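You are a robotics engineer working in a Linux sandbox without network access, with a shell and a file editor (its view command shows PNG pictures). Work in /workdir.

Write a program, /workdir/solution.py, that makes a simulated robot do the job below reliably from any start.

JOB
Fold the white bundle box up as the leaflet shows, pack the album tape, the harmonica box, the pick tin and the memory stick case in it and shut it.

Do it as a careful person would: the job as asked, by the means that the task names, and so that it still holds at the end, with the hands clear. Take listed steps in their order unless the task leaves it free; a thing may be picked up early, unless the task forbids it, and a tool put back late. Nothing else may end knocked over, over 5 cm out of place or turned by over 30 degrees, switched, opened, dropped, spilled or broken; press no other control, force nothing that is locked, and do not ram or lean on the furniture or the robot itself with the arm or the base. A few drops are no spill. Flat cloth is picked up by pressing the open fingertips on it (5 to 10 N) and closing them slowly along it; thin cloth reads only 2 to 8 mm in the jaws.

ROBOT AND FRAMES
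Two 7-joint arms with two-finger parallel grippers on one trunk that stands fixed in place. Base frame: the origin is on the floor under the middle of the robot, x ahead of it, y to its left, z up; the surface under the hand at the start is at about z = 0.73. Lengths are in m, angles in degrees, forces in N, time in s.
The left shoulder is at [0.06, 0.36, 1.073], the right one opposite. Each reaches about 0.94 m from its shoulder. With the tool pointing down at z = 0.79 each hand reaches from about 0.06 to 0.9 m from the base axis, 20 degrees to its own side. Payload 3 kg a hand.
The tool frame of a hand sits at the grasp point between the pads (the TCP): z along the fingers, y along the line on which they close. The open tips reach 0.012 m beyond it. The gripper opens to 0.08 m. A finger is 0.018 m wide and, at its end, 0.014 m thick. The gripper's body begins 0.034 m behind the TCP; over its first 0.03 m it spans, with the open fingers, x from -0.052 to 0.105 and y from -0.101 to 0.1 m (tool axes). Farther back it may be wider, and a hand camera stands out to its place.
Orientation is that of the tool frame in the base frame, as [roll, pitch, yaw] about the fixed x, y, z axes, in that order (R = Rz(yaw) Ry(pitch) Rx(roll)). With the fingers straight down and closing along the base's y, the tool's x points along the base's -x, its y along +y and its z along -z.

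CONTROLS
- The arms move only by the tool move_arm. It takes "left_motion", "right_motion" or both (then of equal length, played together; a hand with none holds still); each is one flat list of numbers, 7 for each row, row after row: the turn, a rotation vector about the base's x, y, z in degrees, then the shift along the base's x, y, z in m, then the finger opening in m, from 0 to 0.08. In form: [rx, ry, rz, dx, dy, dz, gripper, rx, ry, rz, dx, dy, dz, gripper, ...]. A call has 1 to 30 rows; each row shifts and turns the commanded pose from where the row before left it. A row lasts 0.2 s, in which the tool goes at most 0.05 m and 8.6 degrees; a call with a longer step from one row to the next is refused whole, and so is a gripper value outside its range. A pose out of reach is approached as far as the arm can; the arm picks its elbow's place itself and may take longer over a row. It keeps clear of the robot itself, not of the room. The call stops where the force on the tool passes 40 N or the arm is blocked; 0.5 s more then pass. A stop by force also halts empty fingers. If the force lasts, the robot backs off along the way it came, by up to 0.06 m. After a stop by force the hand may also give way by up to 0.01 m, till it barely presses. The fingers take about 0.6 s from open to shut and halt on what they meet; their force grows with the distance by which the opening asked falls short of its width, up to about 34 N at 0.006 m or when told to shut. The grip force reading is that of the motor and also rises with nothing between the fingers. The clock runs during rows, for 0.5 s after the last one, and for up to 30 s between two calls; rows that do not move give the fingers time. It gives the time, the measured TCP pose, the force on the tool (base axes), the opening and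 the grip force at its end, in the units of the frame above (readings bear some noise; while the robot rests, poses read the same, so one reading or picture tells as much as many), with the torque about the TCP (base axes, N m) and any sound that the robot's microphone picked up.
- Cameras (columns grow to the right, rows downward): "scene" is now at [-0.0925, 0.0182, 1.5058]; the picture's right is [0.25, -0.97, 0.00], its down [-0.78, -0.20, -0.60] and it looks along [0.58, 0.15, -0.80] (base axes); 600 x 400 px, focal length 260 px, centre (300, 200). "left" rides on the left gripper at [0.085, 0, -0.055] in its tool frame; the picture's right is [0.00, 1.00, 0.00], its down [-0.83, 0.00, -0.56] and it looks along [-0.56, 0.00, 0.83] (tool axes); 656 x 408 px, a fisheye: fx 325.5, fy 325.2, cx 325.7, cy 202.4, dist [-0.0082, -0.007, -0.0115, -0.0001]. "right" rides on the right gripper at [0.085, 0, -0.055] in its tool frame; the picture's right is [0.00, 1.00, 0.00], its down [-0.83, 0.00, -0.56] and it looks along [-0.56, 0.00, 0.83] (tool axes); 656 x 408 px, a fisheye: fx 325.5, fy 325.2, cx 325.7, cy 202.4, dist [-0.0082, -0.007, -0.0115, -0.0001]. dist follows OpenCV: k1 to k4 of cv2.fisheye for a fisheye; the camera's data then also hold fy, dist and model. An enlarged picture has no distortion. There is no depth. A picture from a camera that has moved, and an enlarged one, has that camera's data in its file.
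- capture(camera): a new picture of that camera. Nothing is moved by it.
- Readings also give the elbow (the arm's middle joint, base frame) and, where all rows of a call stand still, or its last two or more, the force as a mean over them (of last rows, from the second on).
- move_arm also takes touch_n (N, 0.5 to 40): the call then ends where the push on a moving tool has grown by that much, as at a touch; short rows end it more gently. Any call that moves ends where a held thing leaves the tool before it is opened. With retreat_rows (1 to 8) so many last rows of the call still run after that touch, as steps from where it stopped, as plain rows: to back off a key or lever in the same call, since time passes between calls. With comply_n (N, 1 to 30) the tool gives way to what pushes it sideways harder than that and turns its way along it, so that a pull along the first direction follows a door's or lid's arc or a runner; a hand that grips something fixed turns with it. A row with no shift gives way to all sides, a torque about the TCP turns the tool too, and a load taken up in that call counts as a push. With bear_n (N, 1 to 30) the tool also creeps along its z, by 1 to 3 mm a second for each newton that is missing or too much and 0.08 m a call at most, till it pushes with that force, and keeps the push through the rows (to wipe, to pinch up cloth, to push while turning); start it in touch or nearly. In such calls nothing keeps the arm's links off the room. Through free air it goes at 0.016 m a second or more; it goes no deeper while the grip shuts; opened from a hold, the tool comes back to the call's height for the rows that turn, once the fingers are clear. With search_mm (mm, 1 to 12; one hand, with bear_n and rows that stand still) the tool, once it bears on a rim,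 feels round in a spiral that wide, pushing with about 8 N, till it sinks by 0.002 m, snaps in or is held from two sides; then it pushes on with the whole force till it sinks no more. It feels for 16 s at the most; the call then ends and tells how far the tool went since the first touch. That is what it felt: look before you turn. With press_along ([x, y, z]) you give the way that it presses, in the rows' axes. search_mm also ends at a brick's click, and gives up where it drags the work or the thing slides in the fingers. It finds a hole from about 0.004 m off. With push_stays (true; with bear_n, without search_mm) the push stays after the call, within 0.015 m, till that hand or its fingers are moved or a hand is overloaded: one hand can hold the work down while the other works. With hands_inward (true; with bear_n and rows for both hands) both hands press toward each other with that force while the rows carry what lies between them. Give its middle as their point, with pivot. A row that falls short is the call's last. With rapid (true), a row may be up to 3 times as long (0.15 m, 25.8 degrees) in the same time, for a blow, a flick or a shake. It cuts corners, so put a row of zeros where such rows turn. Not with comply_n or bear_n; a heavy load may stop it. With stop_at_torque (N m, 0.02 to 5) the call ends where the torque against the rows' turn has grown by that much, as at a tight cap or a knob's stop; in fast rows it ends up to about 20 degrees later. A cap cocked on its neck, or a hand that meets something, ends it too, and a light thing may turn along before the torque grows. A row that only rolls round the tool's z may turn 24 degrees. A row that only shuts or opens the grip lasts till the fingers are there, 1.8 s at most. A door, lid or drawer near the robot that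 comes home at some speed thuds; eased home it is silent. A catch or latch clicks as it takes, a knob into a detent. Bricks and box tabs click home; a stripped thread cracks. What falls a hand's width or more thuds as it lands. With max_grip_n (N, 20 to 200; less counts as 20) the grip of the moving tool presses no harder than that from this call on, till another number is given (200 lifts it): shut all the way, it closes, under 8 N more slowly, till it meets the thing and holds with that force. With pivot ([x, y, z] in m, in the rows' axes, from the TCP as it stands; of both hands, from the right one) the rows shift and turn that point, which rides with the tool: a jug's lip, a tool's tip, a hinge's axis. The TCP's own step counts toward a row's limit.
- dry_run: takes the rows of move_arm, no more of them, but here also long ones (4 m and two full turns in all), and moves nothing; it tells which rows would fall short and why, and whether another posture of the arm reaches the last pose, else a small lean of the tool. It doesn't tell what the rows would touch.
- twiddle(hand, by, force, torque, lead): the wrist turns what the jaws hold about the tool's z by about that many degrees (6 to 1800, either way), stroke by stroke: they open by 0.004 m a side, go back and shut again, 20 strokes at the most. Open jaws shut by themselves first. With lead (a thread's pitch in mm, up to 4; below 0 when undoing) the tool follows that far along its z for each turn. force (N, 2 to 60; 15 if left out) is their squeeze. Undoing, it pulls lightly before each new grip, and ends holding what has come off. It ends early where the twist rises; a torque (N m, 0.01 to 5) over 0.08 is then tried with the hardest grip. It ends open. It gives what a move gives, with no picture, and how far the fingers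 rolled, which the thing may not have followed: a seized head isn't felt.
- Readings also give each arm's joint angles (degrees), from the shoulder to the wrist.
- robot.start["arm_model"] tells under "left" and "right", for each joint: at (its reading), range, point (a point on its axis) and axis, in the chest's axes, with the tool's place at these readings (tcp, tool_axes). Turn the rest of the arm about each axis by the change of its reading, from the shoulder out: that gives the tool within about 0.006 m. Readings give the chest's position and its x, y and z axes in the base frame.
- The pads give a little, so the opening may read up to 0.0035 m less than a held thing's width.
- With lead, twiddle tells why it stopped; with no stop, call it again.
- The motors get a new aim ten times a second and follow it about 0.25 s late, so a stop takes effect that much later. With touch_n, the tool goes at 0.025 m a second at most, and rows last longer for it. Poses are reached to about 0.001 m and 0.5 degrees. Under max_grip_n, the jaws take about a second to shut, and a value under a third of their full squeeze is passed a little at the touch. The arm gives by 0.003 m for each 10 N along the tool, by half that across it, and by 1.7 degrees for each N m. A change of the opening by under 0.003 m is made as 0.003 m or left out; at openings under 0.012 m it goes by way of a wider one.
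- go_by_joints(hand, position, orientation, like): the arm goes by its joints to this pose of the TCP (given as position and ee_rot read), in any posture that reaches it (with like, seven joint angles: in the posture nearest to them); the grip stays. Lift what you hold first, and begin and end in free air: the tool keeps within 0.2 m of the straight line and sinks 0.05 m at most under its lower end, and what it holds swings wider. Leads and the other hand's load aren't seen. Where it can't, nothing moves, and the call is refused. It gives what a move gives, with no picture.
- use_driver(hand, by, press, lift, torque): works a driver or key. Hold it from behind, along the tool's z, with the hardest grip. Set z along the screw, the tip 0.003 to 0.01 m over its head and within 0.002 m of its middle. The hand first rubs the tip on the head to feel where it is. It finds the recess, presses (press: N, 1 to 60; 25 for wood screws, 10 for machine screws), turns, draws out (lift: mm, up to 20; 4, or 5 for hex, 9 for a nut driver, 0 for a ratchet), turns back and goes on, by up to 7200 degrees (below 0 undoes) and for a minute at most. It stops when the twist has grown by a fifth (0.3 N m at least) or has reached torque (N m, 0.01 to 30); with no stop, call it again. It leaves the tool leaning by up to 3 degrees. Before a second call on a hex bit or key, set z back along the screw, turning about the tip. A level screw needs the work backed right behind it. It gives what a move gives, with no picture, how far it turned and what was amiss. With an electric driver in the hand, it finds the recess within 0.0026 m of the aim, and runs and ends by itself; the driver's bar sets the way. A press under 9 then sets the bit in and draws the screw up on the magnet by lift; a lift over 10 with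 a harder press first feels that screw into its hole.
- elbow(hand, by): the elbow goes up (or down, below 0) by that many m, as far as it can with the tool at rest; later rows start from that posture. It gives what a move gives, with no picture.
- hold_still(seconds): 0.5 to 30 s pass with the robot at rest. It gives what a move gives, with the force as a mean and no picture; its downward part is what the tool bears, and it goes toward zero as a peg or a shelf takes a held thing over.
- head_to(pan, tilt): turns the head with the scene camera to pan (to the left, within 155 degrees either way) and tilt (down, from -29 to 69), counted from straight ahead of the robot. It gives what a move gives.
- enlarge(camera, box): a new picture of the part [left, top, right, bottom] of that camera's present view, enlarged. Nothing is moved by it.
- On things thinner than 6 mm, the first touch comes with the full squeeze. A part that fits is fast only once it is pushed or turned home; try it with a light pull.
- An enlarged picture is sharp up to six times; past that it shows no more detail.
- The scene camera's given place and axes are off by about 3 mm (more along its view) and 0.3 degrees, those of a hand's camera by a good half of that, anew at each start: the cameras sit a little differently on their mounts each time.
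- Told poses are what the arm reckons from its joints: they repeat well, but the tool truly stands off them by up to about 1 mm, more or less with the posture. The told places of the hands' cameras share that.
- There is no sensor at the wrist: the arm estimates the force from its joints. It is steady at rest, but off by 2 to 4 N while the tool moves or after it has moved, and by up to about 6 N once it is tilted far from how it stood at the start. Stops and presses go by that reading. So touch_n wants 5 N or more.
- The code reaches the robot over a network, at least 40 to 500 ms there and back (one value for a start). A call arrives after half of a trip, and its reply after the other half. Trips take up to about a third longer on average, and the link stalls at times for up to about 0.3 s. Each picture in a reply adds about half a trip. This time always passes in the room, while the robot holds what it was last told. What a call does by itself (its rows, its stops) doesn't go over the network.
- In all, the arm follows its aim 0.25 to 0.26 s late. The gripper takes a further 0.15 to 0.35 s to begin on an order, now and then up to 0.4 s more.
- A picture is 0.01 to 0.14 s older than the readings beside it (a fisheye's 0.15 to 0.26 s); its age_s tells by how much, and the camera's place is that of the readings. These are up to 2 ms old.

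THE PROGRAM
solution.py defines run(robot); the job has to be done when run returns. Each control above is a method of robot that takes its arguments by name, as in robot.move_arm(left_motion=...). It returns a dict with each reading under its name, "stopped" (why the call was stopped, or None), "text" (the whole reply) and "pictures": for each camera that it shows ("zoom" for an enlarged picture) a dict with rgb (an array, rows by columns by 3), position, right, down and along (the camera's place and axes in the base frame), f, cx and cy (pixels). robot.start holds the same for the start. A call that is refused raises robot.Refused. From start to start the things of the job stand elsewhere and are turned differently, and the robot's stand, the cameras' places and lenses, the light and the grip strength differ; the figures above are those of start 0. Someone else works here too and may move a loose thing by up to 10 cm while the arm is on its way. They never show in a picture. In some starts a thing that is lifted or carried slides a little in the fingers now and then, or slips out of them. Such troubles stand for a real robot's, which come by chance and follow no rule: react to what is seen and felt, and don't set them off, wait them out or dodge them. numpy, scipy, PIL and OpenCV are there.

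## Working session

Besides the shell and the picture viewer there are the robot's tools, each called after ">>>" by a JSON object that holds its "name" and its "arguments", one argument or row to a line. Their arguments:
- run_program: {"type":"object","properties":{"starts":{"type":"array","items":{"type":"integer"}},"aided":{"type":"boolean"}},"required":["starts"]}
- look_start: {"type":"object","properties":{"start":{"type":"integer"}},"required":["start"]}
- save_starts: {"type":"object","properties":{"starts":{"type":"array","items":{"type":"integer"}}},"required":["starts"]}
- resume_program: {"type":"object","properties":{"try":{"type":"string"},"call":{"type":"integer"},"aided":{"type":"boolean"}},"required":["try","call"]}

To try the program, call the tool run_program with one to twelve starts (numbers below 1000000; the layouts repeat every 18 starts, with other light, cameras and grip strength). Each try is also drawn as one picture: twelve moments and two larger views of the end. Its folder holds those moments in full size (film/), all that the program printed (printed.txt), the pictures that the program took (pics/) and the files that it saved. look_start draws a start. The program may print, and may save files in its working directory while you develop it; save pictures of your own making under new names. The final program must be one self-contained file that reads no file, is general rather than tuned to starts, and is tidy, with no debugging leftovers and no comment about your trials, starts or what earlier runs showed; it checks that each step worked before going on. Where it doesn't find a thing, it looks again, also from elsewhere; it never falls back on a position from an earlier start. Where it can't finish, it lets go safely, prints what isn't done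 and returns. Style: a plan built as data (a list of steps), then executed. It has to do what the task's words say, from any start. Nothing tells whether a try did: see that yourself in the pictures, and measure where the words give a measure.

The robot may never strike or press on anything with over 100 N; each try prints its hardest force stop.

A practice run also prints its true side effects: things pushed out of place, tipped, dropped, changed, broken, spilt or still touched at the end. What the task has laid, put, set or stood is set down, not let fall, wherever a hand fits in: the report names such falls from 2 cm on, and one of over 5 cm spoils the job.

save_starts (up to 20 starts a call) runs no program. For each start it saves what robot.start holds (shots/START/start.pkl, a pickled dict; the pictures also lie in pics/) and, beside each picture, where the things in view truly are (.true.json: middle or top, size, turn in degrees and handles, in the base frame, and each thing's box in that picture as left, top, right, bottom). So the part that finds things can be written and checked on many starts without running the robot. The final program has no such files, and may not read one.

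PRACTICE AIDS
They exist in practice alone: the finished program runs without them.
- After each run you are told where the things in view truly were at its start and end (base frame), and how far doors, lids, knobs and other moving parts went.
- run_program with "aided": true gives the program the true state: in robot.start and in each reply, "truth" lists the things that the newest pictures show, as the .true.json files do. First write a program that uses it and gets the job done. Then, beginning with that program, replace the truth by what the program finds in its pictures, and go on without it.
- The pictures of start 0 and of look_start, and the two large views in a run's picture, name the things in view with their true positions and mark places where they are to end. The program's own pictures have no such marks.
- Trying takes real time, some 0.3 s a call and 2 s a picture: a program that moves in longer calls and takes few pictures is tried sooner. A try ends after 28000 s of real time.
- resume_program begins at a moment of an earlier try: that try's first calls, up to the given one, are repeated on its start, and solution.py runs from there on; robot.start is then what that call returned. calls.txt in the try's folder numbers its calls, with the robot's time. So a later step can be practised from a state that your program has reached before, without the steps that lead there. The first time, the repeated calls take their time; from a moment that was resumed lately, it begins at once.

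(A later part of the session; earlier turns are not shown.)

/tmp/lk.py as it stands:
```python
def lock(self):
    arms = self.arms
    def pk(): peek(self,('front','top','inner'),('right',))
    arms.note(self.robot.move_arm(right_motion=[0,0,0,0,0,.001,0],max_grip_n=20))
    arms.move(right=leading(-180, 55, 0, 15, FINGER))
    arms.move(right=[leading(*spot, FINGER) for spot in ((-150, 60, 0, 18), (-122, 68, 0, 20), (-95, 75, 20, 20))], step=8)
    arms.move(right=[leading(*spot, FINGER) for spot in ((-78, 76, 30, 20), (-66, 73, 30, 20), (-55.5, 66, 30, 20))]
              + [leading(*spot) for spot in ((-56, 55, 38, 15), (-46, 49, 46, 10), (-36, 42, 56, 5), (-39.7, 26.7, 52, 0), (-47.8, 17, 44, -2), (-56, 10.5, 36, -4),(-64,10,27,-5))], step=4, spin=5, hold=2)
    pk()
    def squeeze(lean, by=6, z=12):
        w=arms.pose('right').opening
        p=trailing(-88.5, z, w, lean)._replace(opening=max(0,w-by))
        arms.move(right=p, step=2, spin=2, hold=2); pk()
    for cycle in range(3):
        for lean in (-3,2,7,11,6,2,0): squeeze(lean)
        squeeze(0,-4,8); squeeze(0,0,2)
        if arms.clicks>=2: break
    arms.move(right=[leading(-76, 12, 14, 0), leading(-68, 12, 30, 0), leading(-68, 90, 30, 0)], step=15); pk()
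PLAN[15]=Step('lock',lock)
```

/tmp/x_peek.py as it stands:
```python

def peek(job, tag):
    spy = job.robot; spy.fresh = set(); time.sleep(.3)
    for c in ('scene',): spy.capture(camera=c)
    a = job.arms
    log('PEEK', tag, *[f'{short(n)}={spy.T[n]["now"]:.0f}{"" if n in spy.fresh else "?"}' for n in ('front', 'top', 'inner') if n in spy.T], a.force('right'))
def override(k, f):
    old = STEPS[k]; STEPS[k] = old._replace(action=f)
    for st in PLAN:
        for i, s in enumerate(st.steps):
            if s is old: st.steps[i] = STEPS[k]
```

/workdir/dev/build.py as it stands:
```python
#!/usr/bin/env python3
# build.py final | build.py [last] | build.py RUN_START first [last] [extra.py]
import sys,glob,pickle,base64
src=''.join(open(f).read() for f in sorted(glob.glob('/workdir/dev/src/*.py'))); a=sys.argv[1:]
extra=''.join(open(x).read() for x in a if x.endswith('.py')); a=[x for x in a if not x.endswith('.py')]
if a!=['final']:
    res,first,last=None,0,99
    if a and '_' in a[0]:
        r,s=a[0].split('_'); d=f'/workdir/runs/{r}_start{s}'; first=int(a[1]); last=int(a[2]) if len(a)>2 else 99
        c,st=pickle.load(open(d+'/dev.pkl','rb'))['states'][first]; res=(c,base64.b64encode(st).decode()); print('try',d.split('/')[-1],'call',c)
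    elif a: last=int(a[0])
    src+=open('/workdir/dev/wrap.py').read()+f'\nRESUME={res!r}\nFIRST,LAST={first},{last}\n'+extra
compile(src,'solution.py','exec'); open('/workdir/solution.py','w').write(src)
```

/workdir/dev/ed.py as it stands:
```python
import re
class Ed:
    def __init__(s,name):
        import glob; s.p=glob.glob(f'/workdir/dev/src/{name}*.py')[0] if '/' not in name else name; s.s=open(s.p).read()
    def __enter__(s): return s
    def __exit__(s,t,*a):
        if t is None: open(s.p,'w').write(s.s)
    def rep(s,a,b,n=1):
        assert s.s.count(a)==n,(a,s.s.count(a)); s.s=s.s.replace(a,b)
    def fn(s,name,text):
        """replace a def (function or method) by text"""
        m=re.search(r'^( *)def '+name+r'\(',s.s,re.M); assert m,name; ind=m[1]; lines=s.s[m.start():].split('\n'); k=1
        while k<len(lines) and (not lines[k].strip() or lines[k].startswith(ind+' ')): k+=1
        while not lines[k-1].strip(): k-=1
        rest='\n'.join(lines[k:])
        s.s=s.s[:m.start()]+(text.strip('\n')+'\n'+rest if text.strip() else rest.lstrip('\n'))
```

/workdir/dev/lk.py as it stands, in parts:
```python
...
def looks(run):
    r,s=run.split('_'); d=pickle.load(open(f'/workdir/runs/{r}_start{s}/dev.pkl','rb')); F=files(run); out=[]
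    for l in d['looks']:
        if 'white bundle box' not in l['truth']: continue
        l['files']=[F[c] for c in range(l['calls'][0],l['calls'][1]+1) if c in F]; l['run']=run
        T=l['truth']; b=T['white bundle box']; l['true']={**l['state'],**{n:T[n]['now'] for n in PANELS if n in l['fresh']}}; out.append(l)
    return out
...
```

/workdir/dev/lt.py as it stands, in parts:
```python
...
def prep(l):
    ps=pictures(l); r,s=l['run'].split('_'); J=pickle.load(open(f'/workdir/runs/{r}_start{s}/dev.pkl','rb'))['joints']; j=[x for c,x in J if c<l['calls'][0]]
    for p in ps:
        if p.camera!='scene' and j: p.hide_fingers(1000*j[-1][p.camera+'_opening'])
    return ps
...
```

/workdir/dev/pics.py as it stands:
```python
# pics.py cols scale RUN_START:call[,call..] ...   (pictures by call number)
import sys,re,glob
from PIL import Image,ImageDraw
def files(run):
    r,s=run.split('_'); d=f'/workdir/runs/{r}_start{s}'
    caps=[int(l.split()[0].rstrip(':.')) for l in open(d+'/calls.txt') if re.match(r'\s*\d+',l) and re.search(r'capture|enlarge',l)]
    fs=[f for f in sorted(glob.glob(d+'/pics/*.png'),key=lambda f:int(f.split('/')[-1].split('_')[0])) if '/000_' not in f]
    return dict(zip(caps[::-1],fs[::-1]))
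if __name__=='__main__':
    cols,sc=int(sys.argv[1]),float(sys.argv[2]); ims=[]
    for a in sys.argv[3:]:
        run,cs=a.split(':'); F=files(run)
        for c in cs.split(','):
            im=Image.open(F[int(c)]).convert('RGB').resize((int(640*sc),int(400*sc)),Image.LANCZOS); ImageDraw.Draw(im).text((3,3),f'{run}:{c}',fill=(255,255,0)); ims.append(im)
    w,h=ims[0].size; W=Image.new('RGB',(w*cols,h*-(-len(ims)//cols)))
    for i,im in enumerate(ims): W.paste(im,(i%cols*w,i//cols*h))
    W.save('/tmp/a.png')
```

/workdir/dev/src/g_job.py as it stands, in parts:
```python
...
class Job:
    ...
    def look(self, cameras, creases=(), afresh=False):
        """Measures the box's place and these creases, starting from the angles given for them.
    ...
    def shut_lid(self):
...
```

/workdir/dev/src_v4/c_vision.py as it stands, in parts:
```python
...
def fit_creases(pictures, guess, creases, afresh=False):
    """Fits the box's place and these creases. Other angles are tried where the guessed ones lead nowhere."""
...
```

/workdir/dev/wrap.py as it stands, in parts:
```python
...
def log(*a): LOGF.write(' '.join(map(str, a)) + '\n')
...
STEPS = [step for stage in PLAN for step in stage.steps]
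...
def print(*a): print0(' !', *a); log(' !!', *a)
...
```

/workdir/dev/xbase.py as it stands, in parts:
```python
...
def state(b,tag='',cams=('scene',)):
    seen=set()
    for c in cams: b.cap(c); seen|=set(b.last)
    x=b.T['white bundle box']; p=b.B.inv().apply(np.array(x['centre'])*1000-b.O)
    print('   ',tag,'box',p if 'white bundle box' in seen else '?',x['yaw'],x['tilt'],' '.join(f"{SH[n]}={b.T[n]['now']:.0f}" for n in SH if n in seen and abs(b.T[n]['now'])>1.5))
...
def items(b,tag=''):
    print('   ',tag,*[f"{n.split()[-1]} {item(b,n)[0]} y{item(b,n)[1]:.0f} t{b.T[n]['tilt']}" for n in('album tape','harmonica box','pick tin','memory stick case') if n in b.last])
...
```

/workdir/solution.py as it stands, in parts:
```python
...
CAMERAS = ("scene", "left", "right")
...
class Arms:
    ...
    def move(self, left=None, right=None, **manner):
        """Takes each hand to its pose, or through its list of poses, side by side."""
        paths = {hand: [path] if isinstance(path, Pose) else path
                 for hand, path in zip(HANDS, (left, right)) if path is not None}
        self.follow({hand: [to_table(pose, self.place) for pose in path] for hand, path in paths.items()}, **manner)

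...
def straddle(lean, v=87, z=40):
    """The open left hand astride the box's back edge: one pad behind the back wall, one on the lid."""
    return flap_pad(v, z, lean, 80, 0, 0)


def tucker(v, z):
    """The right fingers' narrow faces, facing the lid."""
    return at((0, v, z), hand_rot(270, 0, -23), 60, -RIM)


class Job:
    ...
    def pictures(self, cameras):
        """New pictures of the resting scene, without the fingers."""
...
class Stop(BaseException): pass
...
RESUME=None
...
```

```bash
cd /workdir/runs; python3 - <<'EOF'
import re,difflib
for s in (254,260):
    def seq(r):
        L=[l.split() for l in open(f'{r}_start{s}/calls.txt') if re.match(r'\d',l)]
        t=[0]+[float(x[1]) for x in L]
        return [(x[3],round(b-a,1)) for x,a,b in zip(L,t,t[1:])]
    a,b=seq(149),seq(150)
    heads=[(int(m[2]),m[1]) for m in re.finditer(r'== (\d+ .*) \(call (\d+)\)',open(f'150_start{s}/log.txt').read())]
    steps={}
    for (c,n),(c2,_) in zip(heads,heads[1:]+[(len(b),'')]): steps[n]=(c,c2)
    print('##',s,len(a),len(b))
    # dynamic alignment on kind and duration
    import numpy as np
    D=np.zeros((len(a)+1,len(b)+1)); D[:,0]=np.arange(len(a)+1)*1.2; D[0]=np.arange(len(b)+1)*1.2
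    cost=lambda i,j: 5 if a[i][0]!=b[j][0] else min(2,abs(a[i][1]-b[j][1])*0.6)
    for i in range(len(a)):
        for j in range(len(b)): D[i+1,j+1]=min(D[i,j]+cost(i,j),D[i,j+1]+1.2,D[i+1,j]+1.2)
    i,j=len(a),len(b); out=[]
    while i and j:
        if abs(D[i,j]-D[i-1,j-1]-cost(i-1,j-1))<1e-9: i-=1;j-=1
        elif abs(D[i,j]-D[i-1,j]-1.2)<1e-9: i-=1; out.append(('extra in 149',i+1,a[i-1:i+2],[n for n,(c,d) in steps.items() if c<j<=d]))
        else: j-=1; out.append(('extra in 150',j+1,b[j],[n for n,(c,d) in steps.items() if c<=j<d]))
    for o in out[::-1]: print(o)
EOF
```

```text
## 254 348 350
('extra in 149', 176, [('move_arm', 1.5), ('move_arm', 1.3), ('move_arm', 1.9)], ["21 start the far wing's crease"])
('extra in 150', 347, ('capture', 0.3), ['35 tuck the flap in and press the lid home'])
('extra in 150', 348, ('capture', 3.1), ['35 tuck the flap in and press the lid home'])
('extra in 150', 349, ('capture', 0.3), ['35 tuck the flap in and press the lid home'])
## 260 339 347
('extra in 149', 110, [('move_arm', 1.8), ('move_arm', 1.3), ('move_arm', 1.9)], ['12 hold the sides upright'])
('extra in 149', 141, [('move_arm', 2.3), ('move_arm', 1.8), ('move_arm', 1.9)], ['17 lock its tabs'])
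('extra in 149', 143, [('move_arm', 1.9), ('move_arm', 1.3), ('move_arm', 3.1)], ['17 lock its tabs'])
('extra in 150', 335, ('capture', 0.2), ['35 tuck the flap in and press the lid home'])
('extra in 150', 336, ('capture', 0.4), ['35 tuck the flap in and press the lid home'])
('extra in 150', 337, ('move_arm', 8.6), ['35 tuck the flap in and press the lid home'])
('extra in 150', 338, ('go_by_joints', 3.9), ['35 tuck the flap in and press the lid home'])
('extra in 150', 339, ('move_arm', 1.4), ['35 tuck the flap in and press the lid home'])
('extra in 150', 340, ('go_by_joints', 3.7), ['35 tuck the flap in and press the lid home'])
('extra in 150', 341, ('move_arm', 1.5), ['35 tuck the flap in and press the lid home'])
('extra in 150', 342, ('capture', 0.4), ['35 tuck the flap in and press the lid home'])
('extra in 150', 343, ('capture', 0.4), ['35 tuck the flap in and press the lid home'])
('extra in 150', 345, ('capture', 10.6), ['35 tuck the flap in and press the lid home'])
('extra in 150', 346, ('capture', 0.2), ['35 tuck the flap in and press the lid home'])
```

```bash
cd /workdir/runs; for s in 254 260; do echo "#### $s"; tail -22 150_start$s/log.txt | grep "LOOK\|==\|END" | cut -c1-230; done
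```

```text
#### 254
   LOOK n207-11 d0.8 3s 326 err 0.1 0.7 yaw 5.5/5 back=31~1/? lid=11~1/11
   LOOK n136-0 d0.6 0s 337 err 1.2 0.1 yaw 5.0/5 (nbe 85/90) back=88~1/90 lid=64~1/62
== 35 tuck the flap in and press the lid home (call 337)
   LOOK n282-0 d0.4 3s 347 err -0.2 -1.2 yaw 5.2/5 (nbe 85/90) back=85~1/88 lid=93~1/94 (flap 58/86)
#### 260
   LOOK n157-0 d0.6 0s 326 err 1.1 0.2 yaw 4.0/4 (nbe 83/90) back=90~1/90 lid=63~1/62
== 35 tuck the flap in and press the lid home (call 326)
   LOOK n281-20 d0.4 7s 336 err 1.6 0.2 yaw 4.6/5 (nbe 83/90) back=88~0/88 lid=18~1/94 (flap 57/86)
   LOOK n352-4 d0.2 10s 344 err 1.1 -0.2 yaw 4.7/5 (nbe 83/90) back=87~0/88 lid=108~1/94 (flap 57/86)
```

```bash
cd /workdir/dev; cat lk3.py | head -40; echo ----; cat lk.py | head -30; echo ----; sed -n 1,60p src/c_vision.py; ls ../runs/*/dev.pkl | tail -40 | tr '\n' ' '
```

```text
from lk import *
from lt import prep
ims=[]
for a in sys.argv[1:]:
    run,step,cam,x0=a.split(':'); l=[l for l in looks(run) if l['step']==int(step)][0]; ps=prep(l); f=fit_creases(ps,l['guess'],l['creases'])
    for p in ps:
        if p.camera[0] in cam:
            for st in (l['true'],f.state): ims.append(overlay(p,st,3,3).crop((3*int(x0),0,3*int(x0)+500,900)))
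sheet(ims,4)
----
# offline looks: from lk import *; L=looks('109_0')
import sys; sys.path.insert(0,'/workdir/dev')
from vt import *
from pics import files
def looks(run):
    r,s=run.split('_'); d=pickle.load(open(f'/workdir/runs/{r}_start{s}/dev.pkl','rb')); F=files(run); out=[]
    for l in d['looks']:
        if 'white bundle box' not in l['truth']: continue
        l['files']=[F[c] for c in range(l['calls'][0],l['calls'][1]+1) if c in F]; l['run']=run
        T=l['truth']; b=T['white bundle box']; l['true']={**l['state'],**{n:T[n]['now'] for n in PANELS if n in l['fresh']}}; out.append(l)
    return out
def pictures(l): return [pic(f) for f in l['files']]
if __name__=='__main__':
    ims=[]
    for a in sys.argv[1:]:
        run,call=a.split(':'); l=[l for l in looks(run) if l['calls'][0]<=int(call)<=l['calls'][1] or l['step']==int(call)][-1]
        for p in pictures(l):
            im=overlay(p,l['state'],2,2)
            c=p.pixels(np.array([[l['state']['x'],l['state']['y']+60,0]]),l['state'])[0]*2
            ims.append(im.crop((c[0]-220,c[1]-150,c[0]+220,c[1]+150)).resize((600,409)) if p.camera=='scene' else im.resize((656,408),Image.LANCZOS))
    sheet(ims,3)
----

# ---------------------------------------------------------------- seeing

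CAMERAS = ("scene", "left", "right")
MOUNT = ("right", "down", "along", "pitch", "pan", "roll")


def mount_spreads(cameras):
    """How far each camera may sit off its told place, in shift and turn."""
    return {(camera, key): spread * (1 if camera == "scene" else 0.6)
            for camera in cameras for key, spread in zip(MOUNT, (3, 3, 5, 0.3, 0.3, 0.3))}


class Picture:
    """A white-balanced picture with its camera. A state may correct the camera's mount."""

    def __init__(self, camera, data, white=None):
        self.camera, self.data = camera, data
        rgb = np.asarray(data["rgb"], np.float32)
        if white is None:
            darkest, brightest = rgb.min(2), rgb.max(2)
            usable = (brightest < 250) & (darkest > 0.55 * brightest)
            white = rgb[usable & (darkest >= np.percentile(darkest[usable], 85))].mean(0)
        self.white, self.rgb = white, rgb * np.float32(200 / white)

    def hide_fingers(self, opening):
        """Blacks out the part of a hand camera's picture that the fingers take up."""
        outline = np.array([(0, 282), (58, 282), (140, 410), (0, 410)]) + (1.4 * opening - 2, 0)
        for sign in (1, -1):
            cv2.fillConvexPoly(self.rgb, np.int32(outline * (sign, 1) + (self.data["cx"], 0)), 0)

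    def mount(self, state):
        error = np.array([state.get((self.camera, key), 0.0) for key in MOUNT])
        axes = np.array([self.data[key] for key in MOUNT[:3]])
        eye = 1000 * np.array(self.data["position"]) - (0, 0, TABLE_Z) + error[:3] @ axes
        return eye, cv2.Rodrigues(np.radians(error[3:]))[0] @ axes

    def pixels(self, points, state):
        eye, axes = self.mount(state)
        local, data = (points - eye) @ axes.T, self.data
        if data.get("model") == "fisheye":
            radius = np.hypot(local[..., 0], local[..., 1]) + 1e-9
            angle = np.minimum(np.arctan2(radius, local[..., 2]), 1.3)
            scale = angle * np.polyval([*data["dist"][::-1], 1], angle ** 2) / radius
        else:
            scale = 1 / np.maximum(local[..., 2], 1e-3)
        focal = np.array([data["f"], data.get("fy", data["f"])])
        return local[..., :2] * scale[..., None] * focal + (data["cx"] - 0.5, data["cy"] - 0.5)

    def colours(self, pixels):
        """Colours at the pixels; black outside the picture."""
        flat = pixels.astype(np.float32).reshape(len(pixels), -1, 2)
        return cv2.remap(self.rgb, flat, None, cv2.INTER_LINEAR).reshape(*pixels.shape[:-1], 3)


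def greenness(rgb):
    return (rgb[..., 1] - np.maximum(rgb[..., 0], rgb[..., 2] - 4)) / (rgb.sum(-1) + 20)


def brownness(rgb):
../runs/121_start110/dev.pkl ../runs/121_start112/dev.pkl ../runs/121_start114/dev.pkl ../runs/121_start115/dev.pkl ../runs/121_start116/dev.pkl ../runs/121_start23/dev.pkl ../runs/122_start112/dev.pkl ../runs/123_start112/dev.pkl ../runs/124_start112/dev.pkl ../runs/124_start19/dev.pkl ../runs/124_start22/dev.pkl ../runs/124_start25/dev.pkl ../runs/124_start4/dev.pkl ../runs/126_start216/dev.pkl ../runs/126_start223/dev.pkl ../runs/126_start226/dev.pkl ../runs/127_start223/dev.pkl ../runs/128_start223/dev.pkl ../runs/129_start223/dev.pkl ../runs/130_start223/dev.pkl ../runs/131_start223/dev.pkl ../runs/132_start216/dev.pkl ../runs/135_start223/dev.pkl ../runs/136_start223/dev.pkl ../runs/137_start226/dev.pkl ../runs/138_start228/dev.pkl ../runs/138_start239/dev.pkl ../runs/138_start246/dev.pkl ../runs/139_start228/dev.pkl ../runs/140_start228/dev.pkl ../runs/141_start228/dev.pkl ../runs/142_start228/dev.pkl ../runs/143_start228/dev.pkl ../runs/144_start228/dev.pkl ../runs/145_start228/dev.pkl ../runs/146_start228/dev.pkl ../runs/147_start228/dev.pkl ../runs/148_start246/dev.pkl ../runs/150_start254/dev.pkl ../runs/150_start260/dev.pkl 
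```

```bash
cd /workdir/dev; export OMP_NUM_THREADS=1; cat lt.py | head -20; nproc; cat > /tmp/fl.py <<'EOF'
import sys; sys.path.insert(0,'/workdir/dev')
from lk import *
from lt import prep
import glob,multiprocessing as mp
def one(run):
    try: L=[l for l in looks(run) if l['step']==35]
    except Exception as e: return None
    if not L: return None
    l=L[0]
    if abs(l['true'].get('lid',0)-93)>6: return None
    ps=prep(l); out=run
    for g in ({}, {'flap':86}):
        f=fit_creases(ps,{**l['guess'],**g},l['creases'])
        out+=f"  | n{f.agreeing}-{f.conflicting} back={f.state['back']:.0f}~{f.doubt['back']:.1f} lid={f.state['lid']:.0f}~{f.doubt['lid']:.1f}"
    return out+f"  true {l['true']['back']:.0f} {l['true']['lid']:.0f}"
runs=[p.split('/')[-2].replace('start','') for p in glob.glob('/workdir/runs/*/dev.pkl') if int(p.split('/')[-2].split('_')[0])>=105]
with mp.Pool(4) as P:
    for r in P.map(one,sorted(runs)):
        if r: print(r)
EOF
timeout 550 python3 /tmp/fl.py
```

```text
# lt.py [-a] RUN_START ... : redo the looks offline
from lk import *
def short(n): return ''.join(w[0] for w in n.split()) if ' ' in n else n
def prep(l):
    ps=pictures(l); r,s=l['run'].split('_'); J=pickle.load(open(f'/workdir/runs/{r}_start{s}/dev.pkl','rb'))['joints']; j=[x for c,x in J if c<l['calls'][0]]
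    for p in ps:
        if p.camera!='scene' and j: p.hide_fingers(1000*j[-1][p.camera+'_opening'])
    return ps
def redo(l):
    t0=time.process_time(); f=fit_creases(prep(l),l['guess'],l['creases']); T=l['truth']; b=T['white bundle box']
    e=turn('z',-f.state['yaw']).apply([f.state['x']-1000*b['centre'][0],f.state['y']-1000*b['centre'][1],0]); bad=np.hypot(*e[:2])>4 and 'white bundle box' in l['fresh'] or abs(f.state['yaw']-b['yaw'])>1.5 or f.conflicting>12
    s=f"{l['run']} {l['step']} n{f.agreeing}-{f.conflicting} e{e[:2]} y{f.state['yaw']-b['yaw']:.1f} {time.process_time()-t0:.0f}s"
    for n in l['creases']:
        t=T[n]['now'] if n in l['fresh'] else np.nan; s+=f" {short(n)}={f.state[n]:.0f}~{f.doubt[n]:.0f}/{t:.0f}"; bad|=abs(t-f.state[n])>5 and f.doubt[n]<6 and not (l['step']==35 and n=='lid' and t>88 and f.state[n]>88) or abs(t-f.state[n])>9 and l['step']!=35
    return bad,s,f.agreeing,f.conflicting
if __name__=='__main__':
    from multiprocessing import Pool
    L=[l for a in sys.argv[1:] if a!='-a' for l in looks(a)]; R=Pool(2).map(redo,L)
    for bad,s,*_ in R:
        if bad or '-a' in sys.argv: print(s)
1
105_8  | n222-17 back=87~0.6 lid=117~2.1  | n243-0 back=86~0.5 lid=91~0.6  true 88 94
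108_8  | n232-15 back=87~0.6 lid=107~1.1  | n259-0 back=87~0.5 lid=91~0.6  true 88 93
109_0  | n267-0 back=88~0.5 lid=95~0.6  | n325-0 back=89~0.7 lid=89~0.7  true 88 94
109_10  | n304-20 back=89~0.6 lid=101~0.8  | n308-0 back=90~0.6 lid=88~0.7  true 88 93
110_19  | n262-22 back=88~0.5 lid=101~1.7  | n263-0 back=88~0.5 lid=90~0.6  true 88 94
110_20  | n284-0 back=87~0.6 lid=94~0.8  | n268-0 back=87~0.5 lid=104~2.5  true 88 94
110_23  | n274-0 back=87~0.5 lid=95~0.6  | n303-5 back=85~0.5 lid=90~0.4  true 88 94
110_25  | n268-20 back=90~0.7 lid=100~0.9  | n251-0 back=89~0.7 lid=89~0.9  true 88 94
110_30  | n240-7 back=86~0.5 lid=97~0.6  | n272-0 back=87~0.4 lid=91~0.5  true 88 94
115_21  | n290-0 back=87~0.5 lid=96~0.6  | n323-0 back=87~0.7 lid=91~0.7  true 88 94
115_27  | n261-23 back=87~0.6 lid=101~1.7  | n281-0 back=87~0.5 lid=90~0.6  true 88 93
115_29  | n318-0 back=88~0.5 lid=94~0.6  | n330-0 back=89~0.7 lid=89~0.7  true 88 94
115_32  | n241-0 back=85~0.6 lid=97~0.7  | n242-0 back=87~0.6 lid=91~0.7  true 88 94
115_40  | n282-24 back=86~0.4 lid=103~0.8  | n248-6 back=87~0.7 lid=88~0.5  true 88 94
115_43  | n296-23 back=87~0.5 lid=103~1.0  | n291-0 back=87~0.5 lid=91~0.6  true 88 94
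116_28  | n327-23 back=87~0.5 lid=101~0.8  | n338-3 back=87~0.4 lid=88~0.3  true 88 95
116_33  | n267-24 back=87~0.5 lid=105~0.8  | n283-1 back=88~0.7 lid=88~0.6  true 88 94
116_34  | n275-0 back=87~0.5 lid=96~0.6  | n289-0 back=88~0.4 lid=90~0.5  true 88 94
116_35  | n257-0 back=86~0.4 lid=92~0.5  | n294-0 back=88~0.7 lid=90~0.8  true 88 93
116_36  | n296-22 back=87~0.5 lid=102~0.9  | n332-0 back=89~0.7 lid=89~0.7  true 88 94
116_38  | n302-0 back=89~0.6 lid=93~0.7  | n312-0 back=97~1.0 lid=81~0.8  true 88 94
116_41  | n279-1 back=86~0.5 lid=97~0.6  | n290-1 back=88~0.7 lid=90~0.7  true 88 93
116_48  | n271-5 back=84~0.6 lid=93~0.6  | n331-0 back=85~0.6 lid=93~0.6  true 88 95
117_26  | n246-14 back=89~0.7 lid=98~1.9  | n285-0 back=90~0.7 lid=88~0.8  true 88 94
138_239  | n297-0 back=86~0.5 lid=96~0.6  | n289-5 back=87~0.4 lid=89~0.4  true 88 94
138_246  | n303-21 back=86~0.5 lid=92~0.5  | n342-1 back=86~0.5 lid=92~0.5  true 88 94
150_254  | n282-0 back=85~0.5 lid=93~0.6  | n306-0 back=85~0.5 lid=103~1.2  true 88 94
150_260  | n281-20 back=88~0.4 lid=18~0.6  | n313-0 back=88~0.7 lid=90~0.7  true 88 94
```

```bash
cd /workdir/dev; export OMP_NUM_THREADS=1; cat > /tmp/fl2.py <<'EOF'
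import sys; sys.path.insert(0,'/workdir/dev')
from lk import *
from lt import prep
import glob
runs=[p.split('/')[-2].replace('start','') for p in glob.glob('/workdir/runs/*/dev.pkl') if int(p.split('/')[-2].split('_')[0])>=115]
for run in sorted(runs):
    try: L=[l for l in looks(run) if l['step']==34 and 50<l['true'].get('lid',0)<80]
    except Exception: continue
    if not L: continue
    l=L[-1]; ps=prep(l); out=run
    for g in ({}, {'flap':86}):
        f=fit_creases(ps,{**l['guess'],'back':90,'lid':90,**g},{'back':90,'lid':90})
        out+=f"  | n{f.agreeing}-{f.conflicting} back={f.state['back']:.0f}~{f.doubt['back']:.1f} lid={f.state['lid']:.0f}~{f.doubt['lid']:.1f}"
    print(out,f"  true {l['true']['back']:.0f} {l['true']['lid']:.0f}",flush=True)
EOF
timeout 550 python3 /tmp/fl2.py
```

```text
115_21  | n102-6 back=91~1.4 lid=53~1.5  | n94-4 back=87~1.6 lid=91~1.7   true 90 62
115_27  | n95-8 back=90~1.5 lid=87~1.5  | n66-66 back=83~2.5 lid=93~2.5   true 90 63
115_29  | n97-0 back=90~1.3 lid=93~1.6  | n95-0 back=91~1.8 lid=87~1.9   true 90 63
115_32  | n80-1 back=84~1.9 lid=70~1.9  | n61-3 back=86~2.4 lid=92~2.4   true 90 63
115_40  | n120-1 back=90~1.2 lid=63~1.3  | n90-14 back=90~1.5 lid=89~1.6   true 90 62
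115_43  | n123-0 back=89~1.2 lid=64~1.2  | n96-4 back=88~1.8 lid=91~1.8   true 90 62
116_28  | n92-10 back=94~1.6 lid=88~1.9  | n108-0 back=89~1.4 lid=89~1.4   true 90 64
116_33  | n111-9 back=88~1.2 lid=94~1.3  | n111-0 back=89~1.3 lid=90~1.4   true 90 63
116_34  | n72-7 back=86~2.2 lid=92~2.2  | n81-3 back=90~1.6 lid=88~1.7   true 90 63
116_35  | n66-9 back=89~1.4 lid=93~1.6  | n69-11 back=88~1.8 lid=89~1.9   true 90 60
116_36  | n157-0 back=89~1.1 lid=65~1.1  | n102-3 back=90~1.7 lid=87~1.8   true 90 63
116_38  | n80-0 back=91~1.7 lid=88~1.8  | n84-0 back=90~15.0 lid=90~15.0   true 90 62
116_41  | n114-1 back=87~1.6 lid=96~1.9  | n113-0 back=87~1.6 lid=92~1.6   true 90 62
116_48  | n133-7 back=88~1.2 lid=91~1.2  | n117-7 back=88~1.9 lid=89~2.0   true 90 64
117_26  | n141-0 back=90~1.2 lid=62~1.3  | n120-1 back=88~1.5 lid=89~1.6   true 90 62
138_239  | n99-0 back=89~1.4 lid=94~1.7  | n101-0 back=89~1.9 lid=90~1.9   true 90 63
138_246  | n125-7 back=89~1.2 lid=94~1.4  | n118-7 back=90~2.0 lid=88~2.1   true 90 64
150_254  | n93-0 back=86~2.2 lid=92~2.2  | n108-0 back=88~1.7 lid=90~1.7   true 90 62
150_260  | n177-0 back=89~1.0 lid=64~1.0  | n145-0 back=89~1.3 lid=89~1.4   true 90 62
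```

```bash
cd /workdir/dev; export OMP_NUM_THREADS=1; cat > /tmp/fl3.py <<'EOF'
import sys; sys.path.insert(0,'/workdir/dev')
from lk import *
from lt import prep
import glob
runs=[p.split('/')[-2].replace('start','') for p in glob.glob('/workdir/runs/*/dev.pkl') if int(p.split('/')[-2].split('_')[0])>=109]
for run in sorted(runs):
    try: A=looks(run)
    except Exception: continue
    out=''
    for L in ([l for l in A if l['step']==35 and l['true'].get('lid',0)>88][:1], [l for l in A if l['step']==34 and 50<l['true'].get('lid',0)<80][-1:]):
        for l in L:
            f=fit_creases(prep(l),{**l['guess'],'back':90,'lid':90,'flap':86},{'back':90,'lid':90},True)
            out+=f"  | n{f.agreeing}-{f.conflicting} back={f.state['back']:.0f}~{f.doubt['back']:.1f} lid={f.state['lid']:.0f}~{f.doubt['lid']:.1f} (true {l['true']['lid']:.0f})"
    if out: print(run,out,flush=True)
EOF
timeout 570 python3 /tmp/fl3.py
```

```text
109_0   | n325-0 back=89~0.7 lid=89~0.7 (true 94)  | n132-0 back=90~1.5 lid=65~1.9 (true 63)
109_10   | n308-0 back=90~0.6 lid=88~0.7 (true 93)  | n113-0 back=89~1.3 lid=63~1.8 (true 62)
110_19   | n263-0 back=88~0.5 lid=90~0.6 (true 94)  | n55-26 back=90~2.1 lid=90~14.9 (true 64)
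110_20   | n287-0 back=86~0.5 lid=92~0.6 (true 94)  | n70-2 back=82~2.1 lid=96~2.1 (true 63)
110_23   | n303-5 back=85~0.5 lid=90~0.4 (true 94)  | n124-0 back=89~1.9 lid=90~2.0 (true 63)
110_25   | n275-0 back=89~0.7 lid=99~1.1 (true 94)  | n95-55 back=79~2.1 lid=89~14.8 (true 64)
110_30   | n272-0 back=87~0.4 lid=91~0.5 (true 94)  | n135-0 back=89~1.1 lid=98~1.4 (true 63)
115_21   | n323-0 back=87~0.7 lid=91~0.7 (true 94)  | n94-4 back=87~1.6 lid=91~1.7 (true 62)
115_27   | n281-0 back=87~0.5 lid=90~0.6 (true 93)  | n66-66 back=83~2.5 lid=93~2.5 (true 63)
115_29   | n346-0 back=87~0.4 lid=90~0.5 (true 94)  | n95-0 back=91~1.8 lid=87~1.9 (true 63)
115_32   | n242-0 back=87~0.6 lid=91~0.7 (true 94)  | n61-3 back=86~2.4 lid=92~2.4 (true 63)
115_40   | n284-1 back=86~0.4 lid=102~0.6 (true 94)  | n90-14 back=90~1.5 lid=89~1.6 (true 62)
115_43   | n311-0 back=87~0.5 lid=101~0.7 (true 94)  | n96-4 back=88~1.8 lid=91~1.8 (true 62)
116_28   | n338-3 back=87~0.4 lid=88~0.3 (true 95)  | n123-0 back=90~1.2 lid=65~1.7 (true 64)
116_33   | n283-1 back=88~0.7 lid=88~0.6 (true 94)  | n111-0 back=89~1.3 lid=90~1.4 (true 63)
116_34   | n289-0 back=88~0.4 lid=90~0.5 (true 94)  | n81-3 back=90~1.6 lid=88~1.7 (true 63)
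116_35   | n294-0 back=88~0.7 lid=90~0.8 (true 93)  | n69-11 back=88~1.8 lid=89~1.9 (true 60)
116_36   | n332-0 back=89~0.7 lid=89~0.7 (true 94)  | n145-8 back=110~2.0 lid=40~3.0 (true 63)
116_38   | n318-0 back=96~1.0 lid=81~0.8 (true 94)  | n84-0 back=90~15.0 lid=90~15.0 (true 62)
116_41   | n303-0 back=86~0.5 lid=92~0.5 (true 93)  | n113-0 back=87~1.6 lid=92~1.6 (true 62)
116_48   | n331-0 back=85~0.6 lid=93~0.6 (true 95)  | n124-0 back=88~1.9 lid=98~2.5 (true 64)
117_26   | n285-0 back=90~0.7 lid=88~0.8 (true 94)  | n141-0 back=88~1.4 lid=64~1.9 (true 62)
138_239   | n289-5 back=87~0.4 lid=89~0.4 (true 94)  | n101-0 back=89~1.9 lid=90~1.9 (true 63)
138_246   | n342-1 back=86~0.5 lid=92~0.5 (true 94)  | n118-7 back=90~2.0 lid=88~2.1 (true 64)
150_254   | n321-0 back=85~0.5 lid=92~0.5 (true 94)  | n108-0 back=88~1.7 lid=90~1.7 (true 62)
150_260   | n313-0 back=88~0.7 lid=90~0.7 (true 94)  | n156-0 back=89~1.3 lid=64~1.6 (true 62)
```

```bash
cd /workdir/dev; export OMP_NUM_THREADS=1; diff -r src src_v4; grep -c "RESUME" ../solution.py; cat > /tmp/x_ajar.py <<'EOF'

def shut_ajar(job):
    arms = job.arms
    arms.move(right=tucker(-170, 150), step=15)
    arms.move([straddle(33, 94, 50), straddle(33, 150, 110), straddle(33, 260, 150), straddle(10, 260, 260), straddle(10, 120, 260)], step=15)
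    try: arms.move(straddle(10, 120, 160), step=10, touch_n=6)
    except Trouble as t: print('touch', t)
    ps = job.pictures(CAMERAS)
    for flap in (job.box['flap'], 86):
        for afresh in (False, True):
            f = fit_creases(ps, {**job.box, **arms.place._asdict(), 'back': 90, 'lid': 90, 'flap': flap}, {'back': 90, 'lid': 90}, afresh)
            print(f"flap {flap:.0f} afresh {afresh}: n{f.agreeing}-{f.conflicting} back={f.state['back']:.0f}~{f.doubt['back']:.1f} lid={f.state['lid']:.0f}~{f.doubt['lid']:.1f}")
    raise Stop()
override(35, shut_ajar)
EOF
python3 build.py 150_260 35 35 /tmp/x_peek.py /tmp/x_ajar.py
```

```text
diff -r src/g_job.py src_v4/g_job.py
411,412c411
<             path = [trailing(-88, 43, 42, 34)]
<             path += [leading(*spot) for spot in ((-49, 45, 39, 8), (-51, 34, 37, 3), (-55, 22, 34, 0))]
---
>             path = [trailing(-88, 43, 42, 34), leading(-49, 45, 39, 8), leading(-51, 34, 37, 3), leading(-55, 22, 34, 0)]
4
try 150_start260 call 326
```

>>> {"name": "resume_program", "arguments": {
  "try": "150_start260",
  "call": 326,
  "aided": true
}}

```text
start 260: the program ran to its end; ended at 639 s after 10 calls; force stops 0; side effects: bundle flap is still touched; picture: runs/151_start260/film.png
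truly, at the start (base frame, m): white bundle box middle [0.561, 0.267, 0.731], turned -2.0 degrees; album tape middle [0.572, -0.175, 0.773], turned -173.0 degrees; white bundle box inside top [0.562, 0.269, 0.733], turned -2.0 degrees; harmonica box middle [0.561, -0.085, 0.751], turned -173.0 degrees; pick tin middle [0.599, 0.005, 0.748], turned -173.0 degrees; memory stick case middle [0.505, -0.007, 0.747], turned -173.0 degrees; white bundle box back wall middle [0.565, 0.379, 0.731], turned to -0.0 degrees (shut 90.0, open 0.0); white bundle box left back ear middle [0.433, 0.383, 0.731], turned to 0.0 degrees (shut 90.0, open 0.0); white bundle box left side middle [0.429, 0.271, 0.731], turned to 0.0 degrees (shut 90.0, open 0.0); bundle goods board middle [0.56, -0.08, 0.742], turned -173.0 degrees; white bundle box lid middle [0.568, 0.486, 0.731], turned to 0.0 degrees (shut 90.0, open 0.0); white bundle box left lid wing middle [0.446, 0.493, 0.731], turned to 0.0 degrees (shut 90.0, open 0.0); white bundle box front wall middle [0.558, 0.155, 0.731], turned to -0.0 degrees (shut 90.0, open 0.0); white bundle box right back ear middle [0.697, 0.375, 0.731], turned to 0.0 degrees (shut 90.0, open 0.0); white bundle box left front ear middle [0.426, 0.158, 0.731], turned to -0.0 degrees (shut 90.0, open 0.0); white bundle box right side middle [0.694, 0.263, 0.731], turned to 0.0 degrees (shut 90.0, open 0.0)
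truly, at the end (base frame, m): white bundle box middle [0.506, 0.179, 0.731], turned 4.0 degrees; album tape middle [0.47, 0.155, 0.741], turned -177.0 degrees; white bundle box inside top [0.506, 0.18, 0.733], turned 4.0 degrees; harmonica box middle [0.466, 0.23, 0.745], turned -176.0 degrees; pick tin middle [0.56, 0.228, 0.742], turned -156.0 degrees; memory stick case middle [0.564, 0.157, 0.741], turned -176.0 degrees; white bundle box lid flap middle [0.496, 0.317, 0.919], turned to 90.6 degrees (shut 90.0, open 0.0); white bundle box lid middle [0.496, 0.324, 0.836], turned to 52.1 degrees (shut 90.0, open 0.0); white bundle box wall top middle [0.511, 0.095, 0.782], turned to 91.5 degrees (shut 90.0, open 0.0); white bundle box right lid wing middle [0.596, 0.312, 0.843], turned to 98.0 degrees (shut 90.0, open 0.0); white bundle box left lid wing middle [0.396, 0.298, 0.843], turned to 91.7 degrees (shut 90.0, open 0.0); white bundle box front wall middle [0.511, 0.092, 0.757], turned to 89.4 degrees (shut 90.0, open 0.0); white bundle box inner wall middle [0.511, 0.099, 0.757], turned to 87.7 degrees (shut 90.0, open 0.0); white bundle box left front ear middle [0.434, 0.09, 0.757], turned to 89.6 degrees (shut 90.0, open 0.0); bundle goods board middle [0.56, -0.08, 0.742], turned -173.0 degrees; white bundle box back wall middle [0.498, 0.288, 0.744], turned to 28.1 degrees (shut 90.0, open 0.0)
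truly, parts that move: white bundle box back wall turns from 90 (shut) to 0 (open) degrees: -0 at the start, -0.2 to 90.5 on the way, 28.1 at the end; white bundle box left back ear turns from 90 (shut) to 0 (open) degrees: 0 at the start, -11.5 to 157 on the way, 90 at the end; white bundle box left side turns from 90 (shut) to 0 (open) degrees: 0 at the start, 0 to 141.4 on the way, 90.3 at the end; white bundle box lid turns from 90 (shut) to 0 (open) degrees: 0 at the start, -0.7 to 62.6 on the way, 52.1 at the end; white bundle box left lid wing turns from 90 (shut) to 0 (open) degrees: 0 at the start, 0 to 158.5 on the way, 91.7 at the end; white bundle box front wall turns from 90 (shut) to 0 (open) degrees: -0 at the start, -0.1 to 91.1 on the way, 89.4 at the end; white bundle box right back ear turns from 90 (shut) to 0 (open) degrees: 0 at the start, -2.9 to 163.3 on the way, 90 at the end; white bundle box left front ear turns from 90 (shut) to 0 (open) degrees: -0 at the start, -11.3 to 172 on the way, 89.6 at the end
 ! touch stopped in row 8 (left hand): the force on the tool changed by as much as was asked; the commanded pose now lies on the row's line, as far along as the tool got
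 ! flap 57 afresh False: n228-25 back=93~0.9 lid=84~0.8
 ! flap 57 afresh True: n228-25 back=93~0.9 lid=84~0.8
 ! flap 86 afresh False: n205-0 back=95~1.4 lid=91~2.1
 ! flap 86 afresh True: n296-0 back=26~0.9 lid=54~0.8
END ns=90 fs=89 nfe=90 ffe=90 nbe=90 fbe=90 front=89 top=92 inner=88 back=28 lid=52 nw=92 fw=98 flap=91
```

```bash
cd /workdir/dev; export OMP_NUM_THREADS=1; cat > /tmp/fl4.py <<'EOF'
import sys; sys.path.insert(0,'/workdir/dev')
from lk import *
from lt import prep
import glob
runs=[p.split('/')[-2].replace('start','') for p in glob.glob('/workdir/runs/*/dev.pkl') if int(p.split('/')[-2].split('_')[0])>=105]
for run in sorted(runs):
    try: A=looks(run)
    except Exception: continue
    for l in [l for l in A if l['step']==35 and l['true'].get('lid',0)>88][:1]:
        ps=prep(l); out=''
        for g in ({'back':88,'lid':93},{'back':28,'lid':52}):
            f=fit_creases(ps,{**l['guess'],**g,'flap':86},g)
            out+=f"  | m{f.merit} back={f.state['back']:.0f}~{f.doubt['back']:.1f} lid={f.state['lid']:.0f}~{f.doubt['lid']:.1f}"
        print(run,out,flush=True)
EOF
timeout 570 python3 /tmp/fl4.py; grep -n "def look\|Job.look\|look0" wrap.py
```

```text
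105_8   | m235 back=87~0.5 lid=102~0.7  | m247 back=86~0.5 lid=91~0.6
108_8   | m242 back=87~0.5 lid=102~0.8  | m255 back=87~0.5 lid=91~0.6
109_0   | m310 back=88~0.5 lid=101~0.7  | m327 back=89~0.7 lid=89~0.7
109_10   | m325 back=88~0.6 lid=100~0.8  | m290 back=90~0.6 lid=86~0.5
110_19   | m262 back=88~0.5 lid=101~1.7  | m260 back=88~0.5 lid=89~0.6
110_20   | m273 back=87~0.5 lid=103~2.4  | m275 back=88~0.5 lid=88~0.5
110_23   | m291 back=85~0.5 lid=102~2.4  | m290 back=85~0.5 lid=90~0.4
110_25   | m261 back=87~0.4 lid=102~0.7  | m283 back=88~0.5 lid=101~0.7
110_30   | m281 back=87~0.4 lid=102~0.6  | m272 back=87~0.4 lid=91~0.5
115_21   | m296 back=87~0.5 lid=101~0.8  | m317 back=87~0.7 lid=91~0.7
115_27   | m259 back=87~0.6 lid=101~1.7  | m277 back=87~0.5 lid=90~0.6
115_29   | m321 back=88~0.4 lid=101~0.7  | m345 back=87~0.4 lid=90~0.5
115_32   | m242 back=86~0.6 lid=91~0.7  | m240 back=87~0.6 lid=90~0.7
115_40   | m238 back=87~0.5 lid=100~0.8  | m248 back=87~0.5 lid=101~0.7
115_43   | m319 back=87~0.5 lid=101~0.7  | m307 back=87~0.5 lid=88~0.5
116_28   | m317 back=87~0.4 lid=101~0.7  | m339 back=87~0.4 lid=101~0.7
116_33   | m269 back=87~0.4 lid=102~0.7  | m290 back=87~0.4 lid=91~0.5
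116_34   | m268 back=87~0.5 lid=102~0.8  | m287 back=88~0.4 lid=90~0.5
116_35   | m297 back=88~0.7 lid=90~0.8  | m285 back=88~0.7 lid=90~0.8
116_36   | m305 back=88~0.5 lid=101~0.7  | m339 back=87~0.5 lid=91~0.6
116_38   | m270 back=89~0.6 lid=100~1.8  | m317 back=97~0.9 lid=81~0.8
116_41   | m270 back=87~0.5 lid=102~0.7  | m307 back=86~0.5 lid=92~0.5
116_48   | m322 back=85~0.5 lid=104~0.7  | m330 back=85~0.6 lid=93~0.6
117_26   | m258 back=89~0.7 lid=98~1.3  | m280 back=90~0.7 lid=88~0.8
138_239   | m279 back=86~0.5 lid=102~1.1  | m275 back=87~0.4 lid=89~0.4
138_246   | m315 back=85~0.5 lid=102~1.9  | m323 back=86~0.5 lid=90~0.4
150_254   | m299 back=85~0.5 lid=102~1.9  | m324 back=85~0.5 lid=92~0.5
150_260   | m305 back=86~0.4 lid=102~0.7  | m310 back=88~0.7 lid=90~0.7
43:look0 = Job.look
44:def look(job, cameras, creases=(), *a, **k):
47:    try: fit = look0(job, cameras, creases, *a, **k); doubt = fit.doubt
71:Job.look = look
```

```bash
cd /workdir/dev; export OMP_NUM_THREADS=1; python3 - <<'EOF'
from ed import Ed
with Ed('g_') as e:
    e.rep('''    def shut_lid(self):
        arms = self.arms
''', '''    def shut_lid(self):
        """The last look starts from a lid that has sprung open, for the walls alone resemble a shut box."""
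        arms = self.arms
''')
    e.rep('''        self.look(CAMERAS, {"back": 90, "lid": 90})
''', '''        self.box["flap"] = 86
        self.look(CAMERAS, {"back": 28, "lid": 52})
''')
EOF
cat > /tmp/x_ajar2.py <<'EOF'

real_shut, once = STEPS[35].action, [1]
def shut_ajar(job):
    if not once: return real_shut(job)
    once.pop(); arms = job.arms
    arms.move(right=tucker(-170, 150), step=15)
    arms.move([straddle(33, 94, 50), straddle(33, 150, 110), straddle(33, 260, 150), straddle(10, 260, 260), straddle(10, 120, 260)], step=15)
    try: arms.move(straddle(10, 120, 160), step=10, touch_n=6)
    except Trouble as t: print('touch')
    job.box["flap"] = 86
    job.look(CAMERAS, {"back": 28, "lid": 52})
override(35, shut_ajar)
VERBOSE = True
EOF
python3 build.py 150_260 35 35 /tmp/x_peek.py /tmp/x_ajar2.py
```

```text
try 150_start260 call 326
```

>>> {"name": "resume_program", "arguments": {
  "try": "150_start260",
  "call": 326,
  "aided": true
}}

```text
start 260: the program ran to its end; ended at 690 s after 43 calls; force stops 0; side effects: none; picture: runs/152_start260/film.png
truly, at the start (base frame, m): white bundle box middle [0.561, 0.267, 0.731], turned -2.0 degrees; album tape middle [0.572, -0.175, 0.773], turned -173.0 degrees; white bundle box inside top [0.562, 0.269, 0.733], turned -2.0 degrees; harmonica box middle [0.561, -0.085, 0.751], turned -173.0 degrees; pick tin middle [0.599, 0.005, 0.748], turned -173.0 degrees; memory stick case middle [0.505, -0.007, 0.747], turned -173.0 degrees; white bundle box back wall middle [0.565, 0.379, 0.731], turned to -0.0 degrees (shut 90.0, open 0.0); white bundle box left back ear middle [0.433, 0.383, 0.731], turned to 0.0 degrees (shut 90.0, open 0.0); white bundle box left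 side middle [0.429, 0.271, 0.731], turned to 0.0 degrees (shut 90.0, open 0.0); bundle goods board middle [0.56, -0.08, 0.742], turned -173.0 degrees; white bundle box lid middle [0.568, 0.486, 0.731], turned to 0.0 degrees (shut 90.0, open 0.0); white bundle box left lid wing middle [0.446, 0.493, 0.731], turned to 0.0 degrees (shut 90.0, open 0.0); white bundle box front wall middle [0.558, 0.155, 0.731], turned to -0.0 degrees (shut 90.0, open 0.0); white bundle box right back ear middle [0.697, 0.375, 0.731], turned to 0.0 degrees (shut 90.0, open 0.0); white bundle box left front ear middle [0.426, 0.158, 0.731], turned to -0.0 degrees (shut 90.0, open 0.0); white bundle box right side middle [0.694, 0.263, 0.731], turned to 0.0 degrees (shut 90.0, open 0.0)
truly, at the end (base frame, m): white bundle box middle [0.512, 0.178, 0.731], turned 1.0 degrees; white bundle box wall top middle [0.515, 0.095, 0.782], turned to 91.4 degrees (shut 90.0, open 0.0); white bundle box lid middle [0.512, 0.185, 0.78], turned to 94.1 degrees (shut 90.0, open 0.0); white bundle box back wall middle [0.51, 0.266, 0.757], turned to 87.7 degrees (shut 90.0, open 0.0); white bundle box front wall middle [0.515, 0.091, 0.757], turned to 89.4 degrees (shut 90.0, open 0.0); white bundle box inner wall middle [0.514, 0.099, 0.757], turned to 87.8 degrees (shut 90.0, open 0.0); white bundle box lid flap middle [0.514, 0.103, 0.756], turned to 85.6 degrees (shut 90.0, open 0.0); white bundle box left back ear middle [0.432, 0.26, 0.757], turned to 89.5 degrees (shut 90.0, open 0.0); bundle goods board middle [0.56, -0.08, 0.742], turned -173.0 degrees; white bundle box left front ear middle [0.437, 0.093, 0.757], turned to 89.6 degrees (shut 90.0, open 0.0); white bundle box left lid wing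 middle [0.41, 0.18, 0.76], turned to 89.7 degrees (shut 90.0, open 0.0); white bundle box left side middle [0.406, 0.176, 0.757], turned to 90.0 degrees (shut 90.0, open 0.0); white bundle box right side middle [0.619, 0.181, 0.757], turned to 89.6 degrees (shut 90.0, open 0.0); box leaflet middle [0.879, 0.3, 0.863], turned -89.0 degrees
truly, parts that move: white bundle box back wall turns from 90 (shut) to 0 (open) degrees: -0 at the start, -0 to 90.5 on the way, 87.7 at the end; white bundle box left back ear turns from 90 (shut) to 0 (open) degrees: 0 at the start, 0 to 90 on the way, 89.5 at the end; white bundle box left side turns from 90 (shut) to 0 (open) degrees: 0 at the start, 0 to 90.3 on the way, 90 at the end; white bundle box lid turns from 90 (shut) to 0 (open) degrees: 0 at the start, 0 to 94.1 on the way, 94.1 at the end; white bundle box left lid wing turns from 90 (shut) to 0 (open) degrees: 0 at the start, 0 to 91.8 on the way, 89.7 at the end; white bundle box front wall turns from 90 (shut) to 0 (open) degrees: -0 at the start, -0 to 89.4 on the way, 89.4 at the end; white bundle box right back ear turns from 90 (shut) to 0 (open) degrees: 0 at the start, 0 to 90 on the way, 89.5 at the end; white bundle box left front ear turns from 90 (shut) to 0 (open) degrees: -0 at the start, -0 to 89.6 on the way, 89.6 at the end
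 ! touch
35 615 err 1.0 0.2 yaw 4.0/4 back=26~1/26 lid=55~1/54 (flap 86/90)
34 665 err 1.3 0.9 yaw -0.3/-1 (nbe 83/90) back=91~1/90 lid=63~2/62 (flap 86/56)
35 682 err 2.0 0.8 yaw 1.4/1 (nbe 83/90) back=87~0/88 lid=91~1/94
 ! The box is folded, packed and shut.
END ns=90 fs=90 nfe=90 ffe=90 nbe=90 fbe=90 front=89 top=91 inner=88 back=88 lid=94 nw=90 fw=97 flap=86
```

```bash
cd /workdir/runs; grep "LOOK\|==\|!!\|stopped\|END" 152_start260/log.txt | cut -c1-220
```

```text
== 35 tuck the flap in and press the lid home (call 326)
   330 move t615.0 l p[ -0.2  83.4 210.4] f[2.4 1.4 2. ] g79.9/0 r p[  -2.9 -182.1  158.8] f[ 0.8 -1.2 -0.3] g60.3/0 stopped in row 8 (left hand): the force on the tool changed by as much as was asked; the commanded pose
 !! touch
   LOOK n290-2 d0.3 1s 333 err 1.0 0.2 yaw 4.0/4 back=26~1/26 lid=55~1/54 (flap 86/90)
   LOOK n323-0 d0.3 12s 341 err 0.3 -0.0 yaw 1.2/1 back=31~1/? lid=31~2/30 (flap 86/57)
== 34 swing the lid over the box (call 341)
   LOOK n229-1 d0.7 1s 345 err -0.6 1.8 yaw 1.4/1 back=33~1/32 lid=29~1/30 (flap 86/57)
   LOOK n158-0 d0.5 0s 356 err 1.3 0.9 yaw -0.3/-1 (nbe 83/90) back=91~1/90 lid=63~2/62 (flap 86/56)
== 35 tuck the flap in and press the lid home (call 356)
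   LOOK n279-0 d0.3 5s 366 err 2.0 0.8 yaw 1.4/1 (nbe 83/90) back=87~0/88 lid=91~1/94
 !! The box is folded, packed and shut.
```

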